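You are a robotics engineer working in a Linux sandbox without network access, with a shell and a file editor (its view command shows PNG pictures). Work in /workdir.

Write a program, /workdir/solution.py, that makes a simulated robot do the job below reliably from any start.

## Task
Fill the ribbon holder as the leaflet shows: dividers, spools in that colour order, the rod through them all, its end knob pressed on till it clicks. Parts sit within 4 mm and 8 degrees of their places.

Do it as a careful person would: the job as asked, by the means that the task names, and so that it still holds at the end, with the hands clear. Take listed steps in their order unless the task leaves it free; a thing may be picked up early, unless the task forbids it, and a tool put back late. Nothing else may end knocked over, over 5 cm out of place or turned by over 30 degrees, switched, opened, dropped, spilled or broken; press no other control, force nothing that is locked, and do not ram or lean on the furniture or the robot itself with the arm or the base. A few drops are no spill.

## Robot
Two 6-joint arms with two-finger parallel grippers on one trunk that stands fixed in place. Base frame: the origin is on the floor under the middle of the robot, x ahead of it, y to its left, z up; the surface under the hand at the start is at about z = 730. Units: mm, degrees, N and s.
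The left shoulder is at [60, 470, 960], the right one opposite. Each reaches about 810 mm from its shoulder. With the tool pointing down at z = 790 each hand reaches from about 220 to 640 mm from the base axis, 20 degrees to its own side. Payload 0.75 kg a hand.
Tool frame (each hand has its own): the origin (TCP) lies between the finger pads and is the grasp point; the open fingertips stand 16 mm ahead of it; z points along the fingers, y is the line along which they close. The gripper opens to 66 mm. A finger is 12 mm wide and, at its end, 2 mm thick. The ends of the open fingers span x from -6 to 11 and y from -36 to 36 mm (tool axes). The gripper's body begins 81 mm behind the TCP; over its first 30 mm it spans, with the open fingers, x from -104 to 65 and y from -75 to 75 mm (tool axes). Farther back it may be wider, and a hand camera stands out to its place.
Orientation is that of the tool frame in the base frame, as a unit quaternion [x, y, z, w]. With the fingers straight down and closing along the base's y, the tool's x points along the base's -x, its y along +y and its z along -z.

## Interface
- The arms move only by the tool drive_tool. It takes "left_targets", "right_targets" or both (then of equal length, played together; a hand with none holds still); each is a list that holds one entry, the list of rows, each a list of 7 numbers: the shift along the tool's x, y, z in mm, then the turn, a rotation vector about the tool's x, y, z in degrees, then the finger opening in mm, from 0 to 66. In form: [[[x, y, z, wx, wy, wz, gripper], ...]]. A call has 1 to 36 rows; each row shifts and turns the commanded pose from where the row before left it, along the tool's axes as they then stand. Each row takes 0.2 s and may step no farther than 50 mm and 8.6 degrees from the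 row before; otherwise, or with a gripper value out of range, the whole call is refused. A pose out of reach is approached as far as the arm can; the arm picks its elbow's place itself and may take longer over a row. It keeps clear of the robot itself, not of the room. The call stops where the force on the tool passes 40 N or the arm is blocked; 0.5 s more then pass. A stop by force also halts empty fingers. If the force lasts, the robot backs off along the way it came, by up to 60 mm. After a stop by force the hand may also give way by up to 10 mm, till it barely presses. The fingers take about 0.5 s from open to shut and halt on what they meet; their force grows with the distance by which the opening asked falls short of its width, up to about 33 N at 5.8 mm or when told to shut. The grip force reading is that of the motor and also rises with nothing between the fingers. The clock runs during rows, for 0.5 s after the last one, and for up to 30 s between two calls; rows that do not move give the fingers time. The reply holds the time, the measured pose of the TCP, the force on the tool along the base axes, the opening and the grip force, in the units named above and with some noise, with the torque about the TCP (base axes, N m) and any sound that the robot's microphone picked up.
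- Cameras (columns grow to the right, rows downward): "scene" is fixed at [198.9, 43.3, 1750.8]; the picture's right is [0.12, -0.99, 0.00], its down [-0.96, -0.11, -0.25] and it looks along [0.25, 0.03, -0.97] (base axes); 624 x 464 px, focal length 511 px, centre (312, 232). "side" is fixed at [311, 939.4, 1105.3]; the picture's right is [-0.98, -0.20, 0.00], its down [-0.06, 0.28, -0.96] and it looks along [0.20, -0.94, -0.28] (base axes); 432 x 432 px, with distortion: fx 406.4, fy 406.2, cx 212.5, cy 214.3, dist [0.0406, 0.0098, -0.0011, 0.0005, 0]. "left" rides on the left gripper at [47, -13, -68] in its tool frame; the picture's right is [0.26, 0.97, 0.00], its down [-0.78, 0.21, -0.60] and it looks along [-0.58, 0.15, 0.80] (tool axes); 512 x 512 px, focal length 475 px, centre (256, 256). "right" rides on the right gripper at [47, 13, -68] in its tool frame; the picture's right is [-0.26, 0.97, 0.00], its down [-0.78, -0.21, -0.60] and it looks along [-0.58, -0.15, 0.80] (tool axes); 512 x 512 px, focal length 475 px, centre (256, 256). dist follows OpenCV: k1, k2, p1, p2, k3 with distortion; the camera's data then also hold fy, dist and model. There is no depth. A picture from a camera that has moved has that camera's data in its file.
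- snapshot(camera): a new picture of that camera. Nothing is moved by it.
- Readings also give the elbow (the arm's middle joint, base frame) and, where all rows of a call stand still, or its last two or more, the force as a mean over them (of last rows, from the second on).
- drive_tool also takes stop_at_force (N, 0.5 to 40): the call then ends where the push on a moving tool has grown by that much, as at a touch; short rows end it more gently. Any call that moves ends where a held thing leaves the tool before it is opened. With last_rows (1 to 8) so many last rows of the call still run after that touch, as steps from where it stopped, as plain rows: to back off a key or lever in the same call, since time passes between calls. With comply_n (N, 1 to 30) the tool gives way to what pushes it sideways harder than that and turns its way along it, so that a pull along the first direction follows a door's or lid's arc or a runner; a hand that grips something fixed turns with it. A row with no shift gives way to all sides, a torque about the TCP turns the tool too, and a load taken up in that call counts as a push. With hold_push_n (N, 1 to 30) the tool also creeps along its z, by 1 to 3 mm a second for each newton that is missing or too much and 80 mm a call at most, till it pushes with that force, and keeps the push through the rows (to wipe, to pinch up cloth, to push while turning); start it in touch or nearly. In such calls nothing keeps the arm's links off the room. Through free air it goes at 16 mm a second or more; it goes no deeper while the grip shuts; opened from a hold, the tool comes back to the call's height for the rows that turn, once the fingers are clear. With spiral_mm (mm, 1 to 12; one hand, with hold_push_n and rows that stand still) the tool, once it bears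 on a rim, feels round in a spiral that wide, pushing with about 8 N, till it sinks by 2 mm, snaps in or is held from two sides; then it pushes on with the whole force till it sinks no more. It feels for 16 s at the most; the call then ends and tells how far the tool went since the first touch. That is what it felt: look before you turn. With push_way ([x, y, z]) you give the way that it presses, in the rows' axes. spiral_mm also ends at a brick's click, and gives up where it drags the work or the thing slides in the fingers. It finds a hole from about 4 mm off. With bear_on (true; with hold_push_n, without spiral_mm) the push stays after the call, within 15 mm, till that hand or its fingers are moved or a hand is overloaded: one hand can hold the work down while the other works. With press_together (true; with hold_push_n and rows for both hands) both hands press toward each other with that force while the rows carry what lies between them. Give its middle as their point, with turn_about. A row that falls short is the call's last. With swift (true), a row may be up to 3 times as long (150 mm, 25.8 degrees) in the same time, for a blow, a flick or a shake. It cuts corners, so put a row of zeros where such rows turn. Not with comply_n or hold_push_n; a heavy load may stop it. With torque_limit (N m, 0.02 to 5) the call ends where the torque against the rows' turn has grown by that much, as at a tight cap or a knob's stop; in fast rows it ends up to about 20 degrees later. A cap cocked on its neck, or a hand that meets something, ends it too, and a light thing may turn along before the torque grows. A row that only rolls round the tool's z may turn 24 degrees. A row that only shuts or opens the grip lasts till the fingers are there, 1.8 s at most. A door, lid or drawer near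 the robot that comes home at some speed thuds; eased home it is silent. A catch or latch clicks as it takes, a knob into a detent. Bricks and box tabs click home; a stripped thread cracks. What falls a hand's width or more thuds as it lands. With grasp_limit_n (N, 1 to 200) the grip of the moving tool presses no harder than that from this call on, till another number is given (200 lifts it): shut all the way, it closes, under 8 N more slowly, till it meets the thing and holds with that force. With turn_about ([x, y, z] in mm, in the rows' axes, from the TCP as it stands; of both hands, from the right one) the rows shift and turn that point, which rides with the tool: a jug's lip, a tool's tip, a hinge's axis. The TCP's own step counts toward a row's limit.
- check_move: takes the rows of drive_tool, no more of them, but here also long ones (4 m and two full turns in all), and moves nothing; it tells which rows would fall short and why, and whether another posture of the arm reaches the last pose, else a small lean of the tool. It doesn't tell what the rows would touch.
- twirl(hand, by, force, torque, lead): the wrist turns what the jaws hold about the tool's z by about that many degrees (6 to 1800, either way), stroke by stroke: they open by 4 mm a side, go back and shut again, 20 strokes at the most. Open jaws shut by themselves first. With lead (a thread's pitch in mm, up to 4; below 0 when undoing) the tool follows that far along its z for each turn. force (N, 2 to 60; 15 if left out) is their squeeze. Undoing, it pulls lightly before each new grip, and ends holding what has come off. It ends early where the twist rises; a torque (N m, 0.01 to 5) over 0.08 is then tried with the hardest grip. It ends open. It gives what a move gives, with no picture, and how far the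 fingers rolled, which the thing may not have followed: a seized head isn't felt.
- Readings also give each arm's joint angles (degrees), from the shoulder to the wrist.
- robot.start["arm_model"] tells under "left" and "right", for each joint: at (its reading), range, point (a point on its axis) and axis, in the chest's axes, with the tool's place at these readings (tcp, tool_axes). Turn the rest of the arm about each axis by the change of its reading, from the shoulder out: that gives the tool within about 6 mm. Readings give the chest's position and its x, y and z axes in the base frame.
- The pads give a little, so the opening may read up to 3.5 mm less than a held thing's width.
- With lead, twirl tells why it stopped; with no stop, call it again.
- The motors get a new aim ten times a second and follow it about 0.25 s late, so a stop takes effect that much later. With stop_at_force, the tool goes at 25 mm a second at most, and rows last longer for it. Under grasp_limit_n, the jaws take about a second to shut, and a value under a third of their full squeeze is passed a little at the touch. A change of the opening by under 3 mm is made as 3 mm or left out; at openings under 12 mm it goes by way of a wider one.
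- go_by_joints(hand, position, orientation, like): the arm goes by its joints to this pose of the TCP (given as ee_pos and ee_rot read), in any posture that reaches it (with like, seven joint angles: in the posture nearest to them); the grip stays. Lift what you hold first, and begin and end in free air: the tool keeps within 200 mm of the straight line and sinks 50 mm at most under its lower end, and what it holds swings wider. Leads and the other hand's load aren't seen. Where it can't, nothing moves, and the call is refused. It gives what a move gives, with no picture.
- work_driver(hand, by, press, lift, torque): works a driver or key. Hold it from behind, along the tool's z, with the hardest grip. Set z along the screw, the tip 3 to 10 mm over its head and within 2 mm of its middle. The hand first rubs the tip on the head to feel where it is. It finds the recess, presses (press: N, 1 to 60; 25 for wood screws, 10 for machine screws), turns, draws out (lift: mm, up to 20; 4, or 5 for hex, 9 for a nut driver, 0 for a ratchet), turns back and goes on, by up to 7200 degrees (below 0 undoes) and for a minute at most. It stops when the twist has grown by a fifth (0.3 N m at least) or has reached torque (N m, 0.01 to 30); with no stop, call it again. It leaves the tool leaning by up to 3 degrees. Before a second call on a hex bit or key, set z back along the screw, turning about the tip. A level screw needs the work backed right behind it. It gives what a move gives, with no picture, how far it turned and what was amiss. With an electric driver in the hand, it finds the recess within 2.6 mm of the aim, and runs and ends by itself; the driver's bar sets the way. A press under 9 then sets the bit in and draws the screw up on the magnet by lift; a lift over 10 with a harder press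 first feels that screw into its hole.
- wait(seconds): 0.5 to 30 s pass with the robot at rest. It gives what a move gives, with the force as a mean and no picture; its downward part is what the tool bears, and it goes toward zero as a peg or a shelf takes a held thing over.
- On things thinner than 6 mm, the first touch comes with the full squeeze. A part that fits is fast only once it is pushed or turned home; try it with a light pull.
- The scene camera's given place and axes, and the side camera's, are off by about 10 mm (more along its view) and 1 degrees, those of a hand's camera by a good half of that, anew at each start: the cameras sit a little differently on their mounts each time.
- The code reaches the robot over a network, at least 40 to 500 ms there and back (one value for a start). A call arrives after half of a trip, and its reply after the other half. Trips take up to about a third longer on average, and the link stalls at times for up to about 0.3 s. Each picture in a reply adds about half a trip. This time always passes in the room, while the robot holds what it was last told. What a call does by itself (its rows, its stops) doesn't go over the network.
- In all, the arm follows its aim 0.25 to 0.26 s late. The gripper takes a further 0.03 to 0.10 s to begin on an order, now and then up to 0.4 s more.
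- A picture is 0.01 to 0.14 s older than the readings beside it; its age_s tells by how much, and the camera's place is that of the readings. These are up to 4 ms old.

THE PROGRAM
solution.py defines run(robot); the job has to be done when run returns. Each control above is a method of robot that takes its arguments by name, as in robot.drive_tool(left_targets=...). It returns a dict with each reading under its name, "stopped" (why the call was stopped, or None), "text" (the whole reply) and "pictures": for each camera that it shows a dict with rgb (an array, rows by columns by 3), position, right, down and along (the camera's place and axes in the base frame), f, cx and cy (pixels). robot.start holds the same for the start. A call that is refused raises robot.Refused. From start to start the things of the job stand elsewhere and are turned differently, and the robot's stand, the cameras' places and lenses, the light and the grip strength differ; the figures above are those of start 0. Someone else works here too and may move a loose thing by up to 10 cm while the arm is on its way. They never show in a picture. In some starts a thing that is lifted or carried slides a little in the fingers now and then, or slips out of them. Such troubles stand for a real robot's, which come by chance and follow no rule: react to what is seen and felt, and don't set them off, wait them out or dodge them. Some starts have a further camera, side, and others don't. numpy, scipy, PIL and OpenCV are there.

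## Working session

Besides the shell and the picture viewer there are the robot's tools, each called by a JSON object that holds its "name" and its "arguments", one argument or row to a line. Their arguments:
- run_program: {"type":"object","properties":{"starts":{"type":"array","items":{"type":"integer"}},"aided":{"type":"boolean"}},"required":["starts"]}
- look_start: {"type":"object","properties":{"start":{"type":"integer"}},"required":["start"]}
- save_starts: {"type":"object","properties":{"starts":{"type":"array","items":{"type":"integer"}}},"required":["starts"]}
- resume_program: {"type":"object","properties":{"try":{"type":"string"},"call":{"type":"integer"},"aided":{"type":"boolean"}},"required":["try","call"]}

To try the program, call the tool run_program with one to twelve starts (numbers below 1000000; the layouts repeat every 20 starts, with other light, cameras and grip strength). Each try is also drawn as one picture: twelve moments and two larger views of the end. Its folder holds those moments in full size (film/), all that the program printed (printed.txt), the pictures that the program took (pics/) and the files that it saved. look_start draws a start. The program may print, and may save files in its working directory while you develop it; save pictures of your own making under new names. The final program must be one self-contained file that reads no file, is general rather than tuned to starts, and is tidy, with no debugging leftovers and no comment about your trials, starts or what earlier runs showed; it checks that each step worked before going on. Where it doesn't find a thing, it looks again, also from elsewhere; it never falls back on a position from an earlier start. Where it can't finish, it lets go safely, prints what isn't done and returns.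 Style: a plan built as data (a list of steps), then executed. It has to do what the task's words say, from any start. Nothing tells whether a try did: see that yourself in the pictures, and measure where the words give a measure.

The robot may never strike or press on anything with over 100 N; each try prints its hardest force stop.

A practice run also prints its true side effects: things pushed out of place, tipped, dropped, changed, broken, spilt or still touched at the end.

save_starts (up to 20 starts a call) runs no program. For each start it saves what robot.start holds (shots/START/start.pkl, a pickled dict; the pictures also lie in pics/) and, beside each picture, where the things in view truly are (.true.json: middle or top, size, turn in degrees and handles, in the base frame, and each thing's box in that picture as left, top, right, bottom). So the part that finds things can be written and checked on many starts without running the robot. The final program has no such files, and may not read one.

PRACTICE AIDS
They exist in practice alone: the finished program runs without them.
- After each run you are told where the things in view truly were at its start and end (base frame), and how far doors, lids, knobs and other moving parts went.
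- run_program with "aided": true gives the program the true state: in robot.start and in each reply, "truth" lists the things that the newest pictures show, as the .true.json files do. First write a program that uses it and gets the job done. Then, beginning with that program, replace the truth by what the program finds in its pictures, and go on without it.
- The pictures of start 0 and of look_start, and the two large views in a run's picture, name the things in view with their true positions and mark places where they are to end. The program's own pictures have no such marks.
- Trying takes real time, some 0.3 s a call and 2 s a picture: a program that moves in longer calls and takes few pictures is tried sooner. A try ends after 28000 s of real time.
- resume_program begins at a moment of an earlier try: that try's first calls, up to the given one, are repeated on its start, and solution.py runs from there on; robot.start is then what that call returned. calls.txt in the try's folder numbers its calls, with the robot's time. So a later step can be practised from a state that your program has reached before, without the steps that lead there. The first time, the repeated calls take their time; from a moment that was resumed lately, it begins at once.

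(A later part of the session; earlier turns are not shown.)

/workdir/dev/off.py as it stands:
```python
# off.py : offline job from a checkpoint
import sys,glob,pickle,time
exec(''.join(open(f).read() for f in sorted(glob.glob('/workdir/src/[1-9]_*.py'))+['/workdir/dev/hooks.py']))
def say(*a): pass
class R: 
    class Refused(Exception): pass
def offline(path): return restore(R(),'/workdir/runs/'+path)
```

```bash
cd /workdir; cat src/2_vision.py
```

```text
# ------------------------------------------------------------------ pictures

class Picture:
    """A camera's picture, ready for edge searches."""

    BINS = 8

    def __init__(self, shot):
        self.rgb = np.ascontiguousarray(shot["rgb"])
        self.given = frame(np.array([shot["right"], shot["down"], shot["along"]], float).T, shot["position"])
        self.focal = np.array([shot["f"], shot.get("fy", shot["f"])], float)
        self.centre = np.array([shot["cx"], shot["cy"]], float) - 0.5
        if shot.get("dist") is not None:
            lens = np.array([[self.focal[0], 0, self.centre[0]], [0, self.focal[1], self.centre[1]], [0, 0, 1]])
            self.rgb = cv2.undistort(self.rgb, lens, np.array(shot["dist"], float))
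        self.size = np.array(self.rgb.shape[1::-1])
        gain = 185 / max(np.percentile(self.rgb.max(2), 85), 60)
        self.light = cv2.GaussianBlur((self.rgb * np.float32(gain)) ** 2, (0, 0), 0.8)
        self.covered = np.zeros(self.rgb.shape[:2], np.uint8)
        self.camera = self.given
        self.distances = None

    def project(self, points):
        local = carry(inv(self.camera), points)
        return local[..., :2] / np.maximum(local[..., 2:], 4) * self.focal + self.centre

    def on_level(self, pixels, height):
        """Where the rays through these pixels meet a level plane."""
        flat = (np.asarray(pixels, float) - self.centre) / self.focal
        rays = np.concatenate([flat, np.ones_like(flat[..., :1])], -1) @ self.camera[:3, :3].T
        return self.camera[:3, 3] + rays * (height - self.camera[2, 3]) / np.minimum(rays[..., 2:], -1e-6)

    def cover(self, points):
        """Keep the outline of these points out of later searches."""
        hull = cv2.convexHull(self.project(points).round().astype(np.int32))
        cv2.polylines(cv2.fillConvexPoly(self.covered, hull, 1), [hull], True, 1, 9)

    def cover_fingers(self, mount, opening):
        self.camera = mount
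        for side in (-1, 1):
            self.cover([finger_corner(opening, side, *k) for k in itertools.product((0, 62), (0, 1), (0, 1))])

    def shows(self, pixels):
        spot = np.clip(pixels, 0, self.size - 1).round().astype(int)
        inside = ((pixels > 3) & (pixels < self.size - 4)).all(-1)
        return inside & (self.covered[spot[..., 1], spot[..., 0]] == 0)

    def edge_distances(self):
        """For each direction, every pixel's distance from the nearest edge that runs that way."""
        if self.distances is None:
            smooth = cv2.GaussianBlur(np.sqrt(self.light), (0, 0), 0.8)
            dx, dy = cv2.Sobel(smooth, -1, 1, 0), cv2.Sobel(smooth, -1, 0, 1)
            best = (dx ** 2 + dy ** 2).argmax(2)[..., None]
            dx, dy = (np.take_along_axis(d, best, 2)[..., 0] for d in (dx, dy))
            edge = cv2.Canny(dx.astype(np.int16), dy.astype(np.int16), 20, 36, L2gradient=True) > 0
            edge &= self.covered == 0
            way = np.arctan2(dy, dx) / np.pi * self.BINS
            self.distances = np.array([
                cv2.distanceTransform(
                    np.uint8(~(edge & (abs((way - k + self.BINS / 2) % self.BINS - self.BINS / 2) < 0.95))),
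                    cv2.DIST_L2, 3)
                for k in range(self.BINS)]).clip(0, self.size.max())
        return self.distances

    def find_edges(self, pixels, normals, reach):
        """Offsets along the normals to the likeliest edges, and how clear these are."""
        steps = np.arange(-reach - 1.5, reach + 1.6, 0.5)
        profile = 0
        for along in (-2, -1, 0, 1, 2):
            spots = pixels[:, None] + steps[:, None] * normals[:, None] + along * normals[:, None, ::-1] * [1, -1]
            profile = profile + cv2.remap(self.light, np.float32(spots), None, cv2.INTER_LINEAR,
                                          borderMode=cv2.BORDER_REPLICATE) / 5
        slope = norm(profile[:, 4:] - profile[:, :-4], axis=2)
        contrast = norm(np.sqrt(profile[:, 5:-1]) - np.sqrt(profile[:, 1:-5]), axis=2)
        before, peak, after, steps = slope[:, :-2], slope[:, 1:-1], slope[:, 2:], steps[3:-3]
        merit = ((peak >= before) & (peak > after)) * np.minimum(contrast, 35) * np.exp(-(steps / reach) ** 2)
        pick = np.arange(len(pixels)), merit.argmax(1)
        bend = np.minimum(before[pick] - 2 * peak[pick] + after[pick], -1e-6)
        offsets = steps[pick[1]] + 0.25 * np.clip((before[pick] - after[pick]) / bend, -1, 1)
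        return offsets, np.clip((contrast[pick] - 5) / 14, 0, 1) * (merit[pick] > 0)


class Thing:
    """A shape at a pose, with the doubt about that pose.

    The doubt is given along and about the axes of the hinge, by default the bench's at the thing's origin.
    A thing that rides on another moves with it, and counts toward how well the other is seen.
    """

    def __init__(self, name, shape, pose, doubt=(0, 0, 0, 0, 0, 0), hinge=None, rides_on=None):
        self.name, self.shape, self.pose = name, shape, pose
        self.doubt, self.hinge, self.rides_on = np.array(doubt, float), hinge, rides_on
        self.seen = 0
        self.support = 0.0

    def copy(self, pose=None, doubt=None):
        return Thing(self.name, self.shape, self.pose if pose is None else pose,
                     self.doubt if doubt is None else doubt, self.hinge, self.rides_on)

    def spread(self):
        """The twists that unit errors give, and the point that they turn about."""
        hinge = shift(*self.pose[:3, 3]) if self.hinge is None else self.hinge
        return (np.kron(np.eye(2), hinge[:3, :3]) * self.doubt)[:, self.doubt > 0], hinge[:3, 3]


class Fit:
    """Moves the camera and the things, each within its doubt, till their edges match a picture.

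    The camera's doubt is a matrix that takes independent unit errors to a twist about the pivot.
    The things passed in are not changed: the fitted copies are in `things`. Screens only hide.
    """

    NOISE = 0.8
    STRIDE = 6
    random = np.random.default_rng(0)

    def __init__(self, picture, camera, things, spread=None, pivot=None, screens=()):
        self.picture, self.screens = picture, screens
        self.things = [thing.copy() for thing in things]
        self.starts = [camera] + [thing.pose for thing in things]
        own = np.zeros((6, 0)) if spread is None else spread, camera[:3, 3] if pivot is None else pivot
        self.spreads, self.pivots = zip(own, *(thing.spread() for thing in things))
        self.moves = np.array([[False] + [mover is None or mover.name in (thing.name, thing.rides_on)
                                          for thing in things] for mover in [None, *things]])
        ends = np.cumsum([0] + [spread.shape[1] for spread in self.spreads])
        self.blocks = [slice(a, b) for a, b in zip(ends, ends[1:])]
        self.errors = np.zeros(ends[-1])
        self.covariance = np.eye(ends[-1])
        self.matches = self.support = 0.0
        self.place()
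        self.sample()
        if len(self.points) >= 8:
            self.solve()

    def solve(self):
        loose = [k for k in range(1, len(self.blocks)) if self.sway(k, self.moves[k, self.owners]) > 4]
        firm = ~self.moves[loose].any(0)[self.owners]
        self.search(0, firm if firm.sum() > 120 else np.ones_like(firm))
        for k in loose:
            self.search(k, self.moves[k, self.owners])
        for reach in (6, 4, 3, 2):
            self.refine(reach)

    def place(self):
        steps = [nudge(np.eye(4), spread @ self.errors[block], pivot)
                 for spread, block, pivot in zip(self.spreads, self.blocks, self.pivots)]
        self.camera = self.picture.camera = steps[0] @ self.starts[0]
        for k, thing in enumerate(self.things, 1):
            thing.pose = self.starts[k]
            for mover in np.flatnonzero(self.moves[:, k])[:0:-1]:
                thing.pose = steps[mover] @ thing.pose

    def sample(self):
        """Choose evenly spaced edge points that the camera can see."""
        picture, eye = self.picture, self.camera[:3, 3]
        found = []
        for k, thing in enumerate(self.things, 1):
            points, ways = thing.shape.edges(carry(inv(thing.pose), eye))
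            points = carry(thing.pose, points)
            pixels = picture.project(points)
            along = picture.project(points + Shape.SPACING * ways @ thing.pose[:3, :3].T) - pixels
            keep = np.arange(len(points)) * 0.618034 % 1 < norm(along, axis=1) / self.STRIDE
            keep &= picture.shows(pixels) & ((points - eye) @ self.camera[:3, 2] > 15)
            found.append((points[keep], unit(along[keep])[:, ::-1] * [-1, 1], np.full(keep.sum(), k)))
        points, normals, owners = (np.concatenate(column) for column in zip(*found))
        clear = np.ones(len(points), bool)
        for thing in (*self.things, *self.screens):
            back = inv(thing.pose)
            clear[clear] = ~thing.shape.hides(carry(back, eye), carry(back, points[clear]))
        self.points, self.normals, self.owners = points[clear], normals[clear], owners[clear]

    def slopes(self, k, chosen):
        """How far the chosen edges move across themselves for each unit error of block k."""
        points = self.points[chosen]
        local = carry(inv(self.camera), points)
        across = self.normals[chosen] * self.picture.focal / local[:, 2:]
        pull = np.c_[across, -(across * local[:, :2]).sum(1) / local[:, 2]] @ self.camera[:3, :3].T
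        rows = np.c_[pull, np.radians(np.cross(points - self.pivots[k], pull))] @ self.spreads[k]
        return rows if k else -rows

    def sway(self, k, chosen):
        return np.sqrt((self.slopes(k, chosen) ** 2).sum(1).mean()) if chosen.sum() >= 8 else 0.0

    def search(self, k, chosen):
        """Coarse-to-fine random search over block k, scored by nearness to the picture's edges."""
        sway = self.sway(k, chosen)
        if sway < 2:
            return
        chosen = self.random.permutation(np.flatnonzero(chosen))[:220]
        _, gains, modes = np.linalg.svd(self.slopes(k, chosen) / np.sqrt(len(chosen)), full_matrices=False)
        modes, gains = modes[gains > 0.3], gains[gains > 0.3]
        distances = self.picture.edge_distances()
        normals = self.normals[chosen]
        bins = np.round(np.arctan2(normals[:, 1], normals[:, 0]) / np.pi * Picture.BINS).astype(int) % Picture.BINS
        arms = self.points[chosen] - self.pivots[k]
        now = self.errors[self.blocks[k]]

        def score(trials, blur):
            steps = trials @ modes @ self.spreads[k].T * (1 if k else -1)
            spins = Rotation.from_rotvec(steps[:, 3:], degrees=True).as_matrix()
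            pixels = self.picture.project(arms @ spins.transpose(0, 2, 1) + (steps[:, :3] + self.pivots[k])[:, None])
            spot = np.clip(pixels, 0, self.picture.size - 1).round().astype(int)
            match = 1 / (1 + (distances[bins, spot[..., 1], spot[..., 0]] / blur) ** 2)
            match = np.where(self.picture.shows(pixels), match, 0.3).mean(1)
            return match - 0.003 * ((now + trials @ modes) ** 2).sum(1)

        blur = max(2.0, sway / 4)
        trials = 1.3 * self.random.standard_normal((int(min(120 * sway, 3000)), len(gains)))
        trials[0] = 0
        while True:
            trials = trials[np.argsort(-score(trials, blur))]
            if blur < 1.6:
                break
            seeds = []
            while len(trials) and len(seeds) < (16 if blur > 3 else 6):
                seeds.append(trials[0])
                trials = trials[norm((trials - trials[0]) * gains, axis=1) > blur]
            scatter = self.random.standard_normal((60, len(seeds), len(gains))) * np.minimum(0.6 * blur / gains, 0.7)
            scatter[0] = 0
            trials = (np.array(seeds) + scatter).reshape(-1, len(gains))
            blur *= 0.65
        self.errors[self.blocks[k]] = now + trials[0] @ modes
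        self.place()
        self.sample()

    def refine(self, reach):
        """One round of robust least squares on the edges found within reach."""
        if len(self.points) < 8:
            return
        offsets, clarity = self.picture.find_edges(self.picture.project(self.points), self.normals, reach)
        rows = np.zeros((len(offsets), len(self.errors)))
        for k, block in enumerate(self.blocks):
            chosen = self.moves[k, self.owners]
            rows[chosen, block] = self.slopes(k, chosen)
        step = np.zeros(len(self.errors))
        for width in (0.6, 0.4, 0.25):
            weights = clarity / (1 + ((offsets - rows @ step) / (width * reach)) ** 2) / (self.NOISE * reach / 2) ** 2
            self.covariance = inv(rows.T @ (rows * weights[:, None]) + np.eye(len(step)))
            step = self.covariance @ (rows.T @ (weights * offsets) - self.errors)
        leeway = np.clip(0.33 * self.picture.focal[0] / norm(self.points - self.camera[:3, 3], axis=1), 1, 1.7)
        matched = np.minimum(2 * clarity, 1) * (abs(offsets - rows @ step) < leeway)
        for k, thing in enumerate(self.things, 1):
            own = matched[self.moves[k, self.owners]]
            thing.seen, thing.support = len(own), own.sum() / max(len(own), 1)
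        self.matches, self.support = matched.sum(), matched.mean()
        self.errors += step
        self.place()
        if reach > 2:
            self.sample()

    def camera_error(self):
        """The camera's unit errors as fitted, and a square root of what doubt about them is left."""
        block = self.blocks[0]
        return self.errors[block], np.linalg.cholesky(self.covariance[block, block])
```

```bash
cd /workdir; cat src/4_bench.py
```

```text
# ------------------------------------------------------------------ the bench

BOARD_HEIGHT, BOARD_THICKNESS = 739, 9
COLOUR_ORDER = ("red", "orange", "yellow", "green", "purple")  # from left to right, as on the leaflet
WOOD = np.array([210, 175, 125.0])
# Hue, its leeway, and the ranges of saturation and brightness, once the board is balanced to WOOD.
COLOURS = {
    "red": (355, 11, 0.45, 1, 0.25, 1), "orange": (19, 6, 0.6, 1, 0.52, 1), "yellow": (46, 6, 0.58, 1, 0.45, 1),
    "green": (92, 20, 0.3, 1, 0.2, 1), "purple": (272, 25, 0.22, 1, 0.18, 1), "teal": (187, 18, 0.22, 1, 0.2, 1),
    "brown": (20, 10, 0.2, 0.75, 0.1, 0.58), "black": (0, 180, 0, 0.25, 0, 0.33),
}
# The poses in which each kind of part can rest on the board's origin, the usual one first.
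RESTS = {
    DIVIDER: [np.eye(4), shift(0, 20, 2) @ turn(x=90)],
    SPOOL: [shift(z=SPOOL_RADIUS), shift(z=SPOOL_HALF) @ turn(x=90)],
    ROD: [shift(0, 73, 11) @ turn(x=2.8)],
    KNOB: [np.eye(4), shift(-9, 0, KNOB_RADIUS) @ turn(y=90), shift(z=KNOB_HEIGHT) @ turn(y=180)],
}
TILTS = {
    DIVIDER: [*(turn(x=tilt) for tilt in (30, 60, 110)), *(turn(y=tilt) @ turn(x=90) for tilt in (22, -22)),
              shift(z=21) @ turn(y=90)],
    SPOOL: [turn(x=tilt) @ shift(z=SPOOL_RADIUS) for tilt in (35, 65)],
    ROD: [turn(x=-6) @ shift(0, 73, 11)],
    KNOB: [],
}
SLANTS = (50, -50)  # bearings from which to look again
LEVEL_DOUBT, LEANING_DOUBT = np.r_[1.5, 1.5, 0, 0, 0, 2], np.r_[1.5, 1.5, 1.5, 2, 2, 2]


class Part(Thing):
    """A loose thing. Its pose is None while its place is not known."""

    def __init__(self, name, shape, colour, doubt=LEVEL_DOUBT):
        super().__init__(name, shape, None, doubt)
        self.colour, self.last_pose = colour, None
        self.mark = np.array([0, 9.0, 0]) if shape is ROD else shape.middle  # the middle of what is coloured

    def lose(self):
        self.pose, self.last_pose, self.rides_on = None, self.pose, None


def find_mat(picture):
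    """The pose, in the base frame, of the dark mat that frames the holder."""
    step, margin = 4, 35
    spots = np.stack(np.meshgrid(np.arange(0, 900, step), np.arange(-700, 700, step), BOARD_HEIGHT,
                                 indexing="ij"), -1)[:, :, 0]
    top = cv2.remap(cv2.GaussianBlur(np.log(picture.light[..., 0] + 400), (0, 0), 1),
                    np.float32(picture.project(spots)), None, cv2.INTER_LINEAR, borderMode=cv2.BORDER_REPLICATE)
    patch = spots[:2 * margin + 1, :2 * margin + 1] - spots[margin, margin]
    found = []
    for angle in range(-90, 90, 4):
        x, y, _ = np.moveaxis(abs(carry(turn(z=-angle), patch)), -1, 0)
        dark = (x < MAT_X) & (y < MAT_Y) & ((x > 40) | (y > HOLDER_END + 4))
        likeness = cv2.matchTemplate(top, np.float32(~dark), cv2.TM_CCOEFF_NORMED)
        row, column = np.unravel_index(likeness.argmax(), likeness.shape)
        found.append((likeness[row, column], shift(*spots[row + margin, column + margin]) @ turn(z=angle)))
    return max(found, key=lambda entry: entry[0])[1]


def off_board(points):
    """How far points lie outside the board's outline."""
    return np.maximum(abs(points[..., 0] - np.mean(BOARD_X)) - np.ptp(BOARD_X) / 2, abs(points[..., 1]) - BOARD_Y[1])


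def blobs(picture, colour, height, beyond=0):
    """Patches of a colour on the board or so far beyond it, the largest first, each as points at this height."""
    pixels = np.stack(np.meshgrid(*map(np.arange, picture.size)), -1)
    spots = picture.on_level(pixels, height)
    outside, clear = off_board(spots), picture.covered == 0
    board = picture.rgb[(outside < 0) & clear]
    if len(board) < 2000:
        return []
    wood = np.median(board[board[:, 0] >= np.percentile(board[:, 0], 30)], axis=0)
    hue, saturation, value = cv2.split(cv2.cvtColor(np.float32(picture.rgb * WOOD / wood / 255), cv2.COLOR_RGB2HSV))
    centre, leeway, pale, rich, dark, bright = COLOURS[colour]
    mask = (abs((hue - centre + 180) % 360 - 180) <= leeway) & (saturation >= pale) & (saturation <= rich)
    mask &= (value >= dark) & (np.minimum(value, 1) <= bright) & clear & (outside < beyond)
    count, labels = cv2.connectedComponents(cv2.dilate(np.uint8(mask), np.ones((3, 3), np.uint8)))
    area = (norm(spots - picture.camera[:3, 3], axis=-1) / picture.focal[0]) ** 2 * mask
    sizes = np.bincount(labels.ravel(), area.ravel(), count)
    return [spots[(labels == k) & mask] for k in np.argsort(-sizes) if sizes[k] > 40]


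def ground(points):
    """The height of the board or, beside it, of the table."""
    return -BOARD_THICKNESS * (off_board(points) > 0)


def sunk(shape, pose, things):
    """The share of a shape's skin that lies in the ground or in other things."""
    points = carry(pose, shape.skin)
    inside = [thing.shape.depths(carry(inv(thing.pose), points)) > 1 for thing in things]
    return np.any([points[:, 2] < ground(points), *inside], axis=0).mean()


def threaded(part, holder):
    """Whether a part is the rod and reaches into the bore that runs through the holder and the spools."""
    x, y, z = carry(inv(holder.pose) @ part.pose, part.shape.skin).T
    in_bore = (np.hypot(x, z - HOLE_HEIGHT) < 9) & (y < HOLDER_END + 2) & (y > HOLDER_END - ROD_TIP)
    return part.shape is ROD and in_bore.any()


def identify(part, picture, point, screens):
    """How a part lies near a point: the best of fits that start from its rests and from tilted poses."""
    patches = [patch.mean(0) for patch in blobs(picture, part.colour, point[2], 150)]
    pixel = picture.project(next((patch for patch in patches if norm(patch - point) < 40), point))
    step = 15 if part.shape is ROD else 30
    level = [(rest, ground(point), (4, 4, 0, 0, 0, step / 2)) for rest in RESTS[part.shape]]
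    raised = [(rest, 10, (5, 5, 7, 12, 12, step / 2)) for rest in RESTS[part.shape] + TILTS[part.shape]]
    guesses = [Thing(part.name, part.shape, part.last_pose, 3 * LEANING_DOUBT)] if part.last_pose is not None else []
    for (rest, height, doubt), angle in itertools.product(level + raised, range(0, 360, step)):
        pose = turn(z=angle) @ rest
        mark = carry(pose, part.mark)
        place = picture.on_level(pixel, mark[2] + height)
        guesses.append(Thing(part.name, part.shape, shift(*place - mark) @ pose, doubt, shift(*place)))
    camera, holder = picture.camera, next(thing for thing in screens if thing.shape is HOLDER)

    def refit(guess):
        return Fit(picture, camera, [guess], np.r_[1.5 * camera[:3, 2], 0, 0, 0][:, None], screens=screens).things[0]

    def merit(thing):
        raised, lowered = (sunk(thing.shape, shift(z=z) @ thing.pose, screens) for z in (3.5, -5))
        thing.support *= (raised < 0.03 and lowered > raised) or threaded(thing, holder)
        return thing.seen * (thing.support - 0.5) * (0.8 if thing.doubt[2] else 1)

    best = sorted(map(refit, guesses), key=merit)[-8:]
    return max((refit(thing.copy(doubt=LEANING_DOUBT if thing.doubt[2] else LEVEL_DOUBT)) for thing in best), key=merit)


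class Bench:
    """Both arms, and what is known about the things on the board."""

    def __init__(self, robot):
        self.robot = robot
        self.left, self.right = self.arms = Arm(robot, "left"), Arm(robot, "right")
        self.board = Thing("board", BOARD, np.eye(4))
        self.holder = Thing("holder", HOLDER, shift(z=MAT_TOP), (1, 1, 0, 0, 0, 0.7))
        self.dividers = [Part(f"divider {k + 1}", DIVIDER, "brown", (1, 0.7, 0, 0, 0, 1)) for k in range(4)]
        self.spools = {colour: Part(f"{colour} spool", SPOOL, colour) for colour in COLOUR_ORDER}
        self.rod = Part("rod", ROD, "black", (0.7, 2, 0.3, 0.2, 0, 0.5))
        self.knob = Part("knob", KNOB, "teal")
        self.parts = [*self.dividers, *self.spools.values(), self.rod, self.knob]
        self.overhead = None
        self.slants = itertools.cycle((0, *SLANTS))

    def loose(self):
        """The parts that are neither in the holder nor in a hand."""
        return [part for part in self.parts if not part.rides_on and all(arm.held is not part for arm in self.arms)]

    def lying(self):
        """The things whose place is known and that no hand holds."""
        held = [arm.held for arm in self.arms]
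        return [self.board, self.holder] + [part for part in self.parts if part.pose is not None and part not in held]

    def park(self, arm):
        """Take a hand to its own side, out of the other's way and out of the scene camera's view."""
        rest = arm.base @ shift(270, 500 if arm is self.left else -500, BOARD_HEIGHT + 240) @ DOWN
        if norm(rest[:3, 3] - arm.tool[:3, 3]) > 50:
            arm.travel(rest, ease=False)
            arm.settle()
        if not arm.held:
            arm.opening = 66

    def make_way(self, arm):
        self.park(self.right if arm is self.left else self.left)

    # With the scene camera.

    def scene_picture(self):
        for arm in self.arms:
            self.park(arm)
        picture = Picture(self.robot.snapshot(camera="scene")["pictures"]["scene"])
        if self.overhead is not None:
            picture.camera = self.overhead
        return picture

    def find_board(self):
        picture = self.scene_picture()
        mat = find_mat(picture)
        things = [self.board, self.holder.copy(doubt=(4, 4, 0, 0, 0, 4))]
        fit = max((Fit(picture, inv(mat @ turn(z=angle)) @ picture.given, things,
                       np.diag([5, 5, 15, 1, 1, 2.5]), np.zeros(3)) for angle in (0, 180)), key=lambda f: f.matches)
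        if fit.support < 0.6:
            raise Trouble("the work board was not found")
        picture.camera = self.overhead = fit.camera
        self.holder.pose = fit.things[1].pose
        pixels = picture.project([(0, 0, 0), (0, 300, 0), (0, -300, 0)])
        picture.camera = picture.given
        middle, left, right = picture.on_level(pixels, BOARD_HEIGHT)
        for arm in self.arms:
            arm.base = inv(shift(*middle) @ turn(z=np.degrees(np.arctan2(*(left - right)[:2] * [-1, 1]))))
        picture.camera = self.overhead
        for divider, y in zip(self.dividers, RACK_SLOTS):
            divider.pose = shift(RACK_X, y)
        self.rod.pose = shift(STAND_X, STAND_Y + 75, STAND_HEIGHT)
        for part, height in [*((spool, 40) for spool in self.spools.values()), (self.knob, 14)]:
            for patch in blobs(picture, part.colour, height)[:1]:
                part.pose = shift(*patch.mean(0)[:2]) @ RESTS[part.shape][0]
        guesses = [thing.copy(doubt=thing.doubt * [3, 3, 0, 0, 0, 1]) for thing in self.lying()]
        for thing, fitted in zip(self.lying(), Fit(picture, self.overhead, guesses).things):
            thing.pose = fitted.pose

    def find_holder(self, picture):
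        """Follow the holder, and what is in it, if it has been moved."""
        things = [self.holder] + [part for part in self.lying() if part.rides_on]
        screens = [thing for thing in self.lying() if thing not in things]

        def fit_from(x, y, doubt):
            guesses = [thing.copy(shift(x, y) @ thing.pose, doubt if thing is self.holder else np.zeros(6))
                       for thing in things]
            return Fit(picture, self.overhead, guesses, screens=screens)

        fit = fit_from(0, 0, (3, 3, 0, 0, 0, 2))
        if fit.things[0].support < 0.75:
            fit = max([fit] + [fit_from(x, y, (18, 18, 0, 0, 0, 12)) for x, y in
                               itertools.product(range(-90, 91, 45), repeat=2)], key=lambda f: f.things[0].support)
        say('find_holder', P(fit.things[0].pose), fit.things[0].support)  #dev
        if fit.things[0].support < 0.55:
            raise Trouble("the holder was not found")
        if norm(twist(fit.things[0].pose, self.holder.pose)) > 3:
            for thing, fitted in zip(things, fit.things):
                thing.pose = fitted.pose

    def survey(self):
        """Look from above whether the holder and the loose parts are where they were, and search for the rest."""
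        picture = self.scene_picture()
        self.find_holder(picture)
        for part in self.loose():
            if part.pose is not None:
                mark = carry(part.pose, part.mark)
                patches = blobs(picture, part.colour, mark[2], 150)
                if not any(norm(patch - mark, axis=1).min() < 20 for patch in patches):
                    part.lose()
        searched = []
        while lost := [part for part in self.loose() if part.pose is None and part not in searched]:
            searched.append(lost[0])
            self.locate(lost[0], picture)

    def cover_parts(self, picture):
        for part in self.lying()[2:]:
            picture.cover(carry(part.pose, part.shape.corners))

    def sightings(self, part, scene):
        """Where a part may be: at patches of its colour, where it was last, or at patches that the hands then see."""
        def patches(picture):
            self.cover_parts(picture)
            found = blobs(picture, part.colour, 15)[:2] + blobs(picture, part.colour, 15, 150)[:3]
            return [patch.mean(0) for patch in found]

        yield from patches(scene)
        if part.last_pose is not None:
            yield np.r_[carry(part.last_pose, part.mark)[:2], 15]
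        for y, x in itertools.product((-260, -90, 90, 260), (-140, 40)):
            point = np.array([x, y, 0.0])
            picture = self.view(self.nearest(point), point, 280)
            yield from patches(picture)[:2] if picture else ()

    def locate(self, part, scene):
        """Look with a hand camera at each place where a part may be, till it is made out.

        Neighbours that prove to have been knocked aside count as lost too.
        """
        tried = []
        for point in self.sightings(part, scene):
            if any(norm(point - earlier) < 25 for earlier in tried):
                continue
            tried.append(point)
            for _ in range(2):
                picture = self.view(self.nearest(point), point, 230 if part.shape is ROD else 160, next(self.slants))
                if picture is None:
                    continue
                for other in self.loose():
                    if other.pose is not None and other.seen > 60 and other.support < 0.4 < self.board.support:
                        other.lose()
                self.cover_parts(picture)
                found = identify(part, picture, point, self.lying())
                say('LOCATE', part.name, point, P(found.pose), found.seen, '%.2f' % found.support, found.doubt[2])  #dev
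                if found.seen > 25 and found.support > (0.78 if part.shape is SPOOL or off_board(point) > 0 else 0.7):
                    part.pose, part.doubt = found.pose, found.doubt
                    return

    # With the hand cameras.

    def vantage(self, arm, point, distance, slant=0):
        """A pose within reach from which the hand camera looks at a point, or None."""
        bearing = np.degrees(np.arctan2(*(point - arm.shoulder)[1::-1]))
        for extra, lean in itertools.product((0, 40, 80, 130), (0, 10, 20, -20)):
            pose = turn(z=bearing * 0.6 + slant) @ turn(y=-lean) @ DOWN
            camera = pose @ arm.mount
            pose = shift(*(point - camera[:3, 3] - (distance + extra) * camera[:3, 2])) @ pose
            if pose[2, 3] > HOLDER_TOP + 25 and arm.comfort(pose) > USABLE_ELBOW:
                return pose
        return None

    def nearest(self, point):
        """The hand that is best placed to look at a point."""
        return min(self.arms, key=lambda arm: norm(point - arm.shoulder) + 300 * bool(arm.held))

    def view(self, arm, point, distance, slant=0):
        """Go and look at a point; returns the picture, or None if the hand cannot get there."""
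        pose = self.vantage(arm, point, distance, slant)
        if pose is None:
            return None
        self.make_way(arm)
        arm.travel(pose)
        return self.look(arm)

    def look(self, arm, focus=(), doubt=None):
        """Take a picture with a hand camera and bring the arm and the things in view up to date."""
        picture = arm.picture()
        picture.cover_fingers(arm.mount, arm.gap)
        if arm.held:
            self.look_at_held(arm, picture)
            picture.cover(carry(arm.hold, arm.held.shape.corners))
        things = self.lying()
        guesses = [thing.copy(doubt=doubt if thing in focus else None) for thing in things]
        fit = arm.fit(picture, guesses)
        holder = fit.things[1]
        if fit.support < 0.6 or holder.seen > 30 and holder.support < 0.7:
            guesses[1].doubt = 4 * guesses[1].doubt
            wider = arm.fit(picture, guesses, 2.5 if fit.support < 0.6 else 1)
            fit = wider if wider.support > fit.support + 0.03 else fit
        trusted = fit.support > 0.55 and fit.matches > 25
        if trusted:
            arm.learn(fit)
        self.adopt(things, fit, trusted, focus)
        picture.camera = arm.tool @ arm.mount
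        return picture

    def adopt(self, things, fit, trusted, focus):
        """Take over the poses of what was seen well. Parts in the holder only follow it, unless they are in focus."""
        riders = {part: inv(self.holder.pose) @ part.pose for part in self.parts if part.rides_on}
        for thing, fitted in zip(things, fit.things):
            thing.seen, thing.support = fitted.seen, fitted.support * trusted
            if thing.seen > 15 and thing.support > 0.5 and (thing in focus or thing not in riders):
                thing.pose = fitted.pose
                riders.pop(thing, None)
        for part, place in riders.items():
            part.pose = self.holder.pose @ place

    def look_at_held(self, arm, picture):
        """Find the held part between the fingertips, where it can rock and slide a little or, in a slip, a lot."""
        part, back = arm.held, inv(arm.tool)
        screens = [thing.copy(back @ thing.pose) for thing in self.lying()]
        guesses = (Thing(part.name, part.shape, arm.grasped, play, shift(z=13))
                   for play in ((0.6, 0.3, 0.6, 2, 1.5, 0.7), (4, 0.4, 4, 3, 8, 1.5)))
        steady, slipped = (Fit(picture, arm.mount, [guess], screens=screens).things[0] for guess in guesses)
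        if slipped.support > max(steady.support + 0.12, 0.6) and slipped.seen > 0.6 * steady.seen:
            steady, arm.grasped = slipped, slipped.pose
        part.seen, part.support = steady.seen, steady.support
        if steady.support > 0.6:
            arm.hold = steady.pose

    def confirm(self, arm, part, doubt=None, slants=()):
        """Make sure that a part is where it is thought to be: from here or, failing that, from these slants."""
        for slant in (None, *slants):
            if slant is not None:
                say('SLANT', part.name, slant, part.seen, part.support)  #dev
                self.view(arm, part.pose[:3, 3] + (0, 0, 10), 150, slant)
            self.look(arm, [part], doubt)
            if part.seen >= 15 and part.support >= 0.5:
                return
        part.lose()
        raise Trouble(f"the {part.name} is not where it was expected")
```

```bash
cd /workdir; cat dev/tb.py; echo ------; cat tmp/t7.py
```

```text
# tb.py : testbed of recorded looks
exec(open('/workdir/dev/off.py').read())
Fit.__init__ = _fit_init
SH = dict(board=BOARD, holder=HOLDER, rod=ROD, knob=KNOB)
def load(path):
    d = pickle.load(open(path, 'rb')); shot = dict(d['shot']); shot['rgb'] = cv2.imdecode(shot['rgb'], 1)
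    pic = Picture(shot); pic.covered = np.unpackbits(d['covered']).reshape(pic.covered.shape)
    things = [Thing(n, SH.get(n, DIVIDER if 'divider' in n else SPOOL), p, db, None, r) for n, p, db, r in d['things']]
    return pic, things, d
def dofit(pic, things, d, widen=1.0, F=None):
    return (F or Fit)(pic, d['pose'] @ d['mount'], things, widen * np.linalg.cholesky(d['cov']), d['pose'][:3, 3])
def rigid(fit):
    """seen and matched of the holder's own edges and of its dividers"""
    pic = fit.picture; pic.camera = fit.camera; fit.sample()
    if len(fit.points) < 8: return 0, 0, 0, 0
    off, cl = pic.find_edges(pic.project(fit.points), fit.normals, 2)
    lee = np.clip(0.33 * pic.focal[0] / norm(fit.points - fit.camera[:3, 3], axis=1), 1, 1.7)
    m = np.minimum(2 * cl, 1) * (abs(off) < lee)
    own = fit.owners == 2
    div = np.array([False] + [t.shape is DIVIDER and t.rides_on is not None for t in fit.things])[fit.owners]
    return own.sum(), m[own].sum(), div.sum(), m[div].sum()
def rel(fit, tool_mount):
    """the tool's place in the holder's frame"""
    return (inv(fit.things[1].pose) @ fit.camera @ inv(tool_mount))[:3, 3]
def moved(things, step, stale=False):
    return [t.copy(step @ t.pose) if t.name == 'holder' or (t.rides_on and not (stale and t.shape is SPOOL)) else t.copy() for t in things]
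------
exec(open('/workdir/dev/tb.py').read())
from multiprocessing import Pool
def own(fit):
    n, m, nd, md = rigid(fit); return n, (m + md) / max(n + nd, 1), m / max(n, 1), m + md
class Fit2(Fit):
    def solve(self):
        loose = [k for k in range(1, len(self.blocks)) if self.sway(k, self.moves[k, self.owners]) > 4]
        firm = ~self.moves[loose].any(0)[self.owners]
        self.search(0, firm if firm.sum() > 120 else np.ones_like(firm))
        spool = np.array([False] + [t.shape is SPOOL for t in self.things])
        for k in loose:
            ch = self.moves[k, self.owners]
            if k == 2 and (ch & ~spool[self.owners]).sum() > 40: ch = ch & ~spool[self.owners]
            self.search(k, ch)
        for reach in (6, 4, 3, 2):
            self.refine(reach)
def wide(things, f=4):
    g = [t.copy() for t in things]; g[1].doubt = f * g[1].doubt; return g
def V0(pic, things, d):
    fit = dofit(pic, things, d); h = fit.things[1]
    if fit.support < 0.6 or h.seen > 30 and h.support < 0.7:
        w = dofit(pic, wide(things), d, 2.5 if fit.support < 0.6 else 1)
        fit = w if w.support > fit.support + 0.03 else fit
    return fit
def mk(F, thr, gain, stale=()):
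    def V(pic, things, d):
        fit = dofit(pic, things, d); n, s, so, m = own(fit)
        if fit.support < 0.6 or n > 30 and s < thr:
            alts = [dofit(pic, wide(things), d, 2.5 if fit.support < 0.6 else 1, F)] + [dofit(pic, moved(things, shift(0, y), True), d) for y in stale]
            w = max(alts, key=lambda f: f.support)
            fit = w if w.support > fit.support + gain else fit
        return fit
    return V
V = dict(V0=V0, V1=mk(Fit, 0.75, 0.01), V2=mk(Fit2, 0.75, 0.01), V4=mk(Fit, 0.75, 0.01, (-2.5, 2.5)))
def screened(thr, gain):
    def V(pic, things, d):
        hide = [t for t in things if t.shape is SPOOL and t.rides_on and t.doubt[2] < 0.4]
        rest = [t for t in things if t not in hide]
        F = lambda *a: Fit2(*a, screens=hide)
        fit = dofit(pic, rest, d, 1, F); n, s, so, m = own(fit)
        if fit.support < 0.6 or n > 30 and s < thr:
            w = dofit(pic, wide(rest), d, 2.5 if fit.support < 0.6 else 1, F)
            fit = w if w.support > fit.support + gain else fit
        return fit
    return V
V['V3'] = screened(0.75, 0.02)
V['V5'] = screened(0.82, 0.02)
V['V6'] = mk(Fit2, 0.75, 0.02)
def job(e):
    cv2.setNumThreads(1)
    (path, ns, res), names = e; pic, things, d = load(path)
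    b = max(res, key=lambda r: r[1] + r[0][1] + r[0][3]); n, m, nd, md = b[0]
    if (m + md) / (n + nd) < 0.76: return None
    rng = np.random.default_rng(int(path[-8:-4]))
    ref = [t.copy(p) for t, p in zip(things, b[4])]; dd = dict(d); dd['pose'] = nudge(b[5] @ inv(d['mount']), 0.7 * np.linalg.cholesky(d['cov']) @ rng.standard_normal(6))
    a = rng.uniform(0, 6.3); r = rng.uniform(2, 4.5)
    cases = [(things, d), (moved(ref, shift(r * np.cos(a), r * np.sin(a))), dd), (moved(ref, shift(0, rng.choice([-2.5, 2.5])), True), dd)]
    endon = abs(b[5][1, 2]) > 0.6
    return path, ns, endon, {k: [rel(V[k](pic, t, x), d['mount']) - b[3] for t, x in cases] for k in names}
if __name__ == '__main__':
    names = sys.argv[1:]; ref = [r for r in pickle.load(open('/workdir/tmp/ref.pkl', 'rb')) if r[2][0][0][0] > 40][::3]
    with Pool(2) as p: out = [o for o in p.map(job, [(r, names) for r in ref], 4) if o]
    pickle.dump(out, open('/workdir/tmp/cmp.pkl', 'wb'))
    for label, sel in (('empty', lambda o: o[1] == 0 and not o[2]), ('spools', lambda o: o[1] > 0 and not o[2]), ('end-on', lambda o: o[2])):
        rows = [o for o in out if sel(o)]; print(label, len(rows))
        for k in names:
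            e = np.array([abs(np.array(o[3][k])).max(1) for o in rows]); print('  ', k, 'share >1mm %', 100 * (e > 1).mean(0), '>2mm', 100 * (e > 2).mean(0))
```

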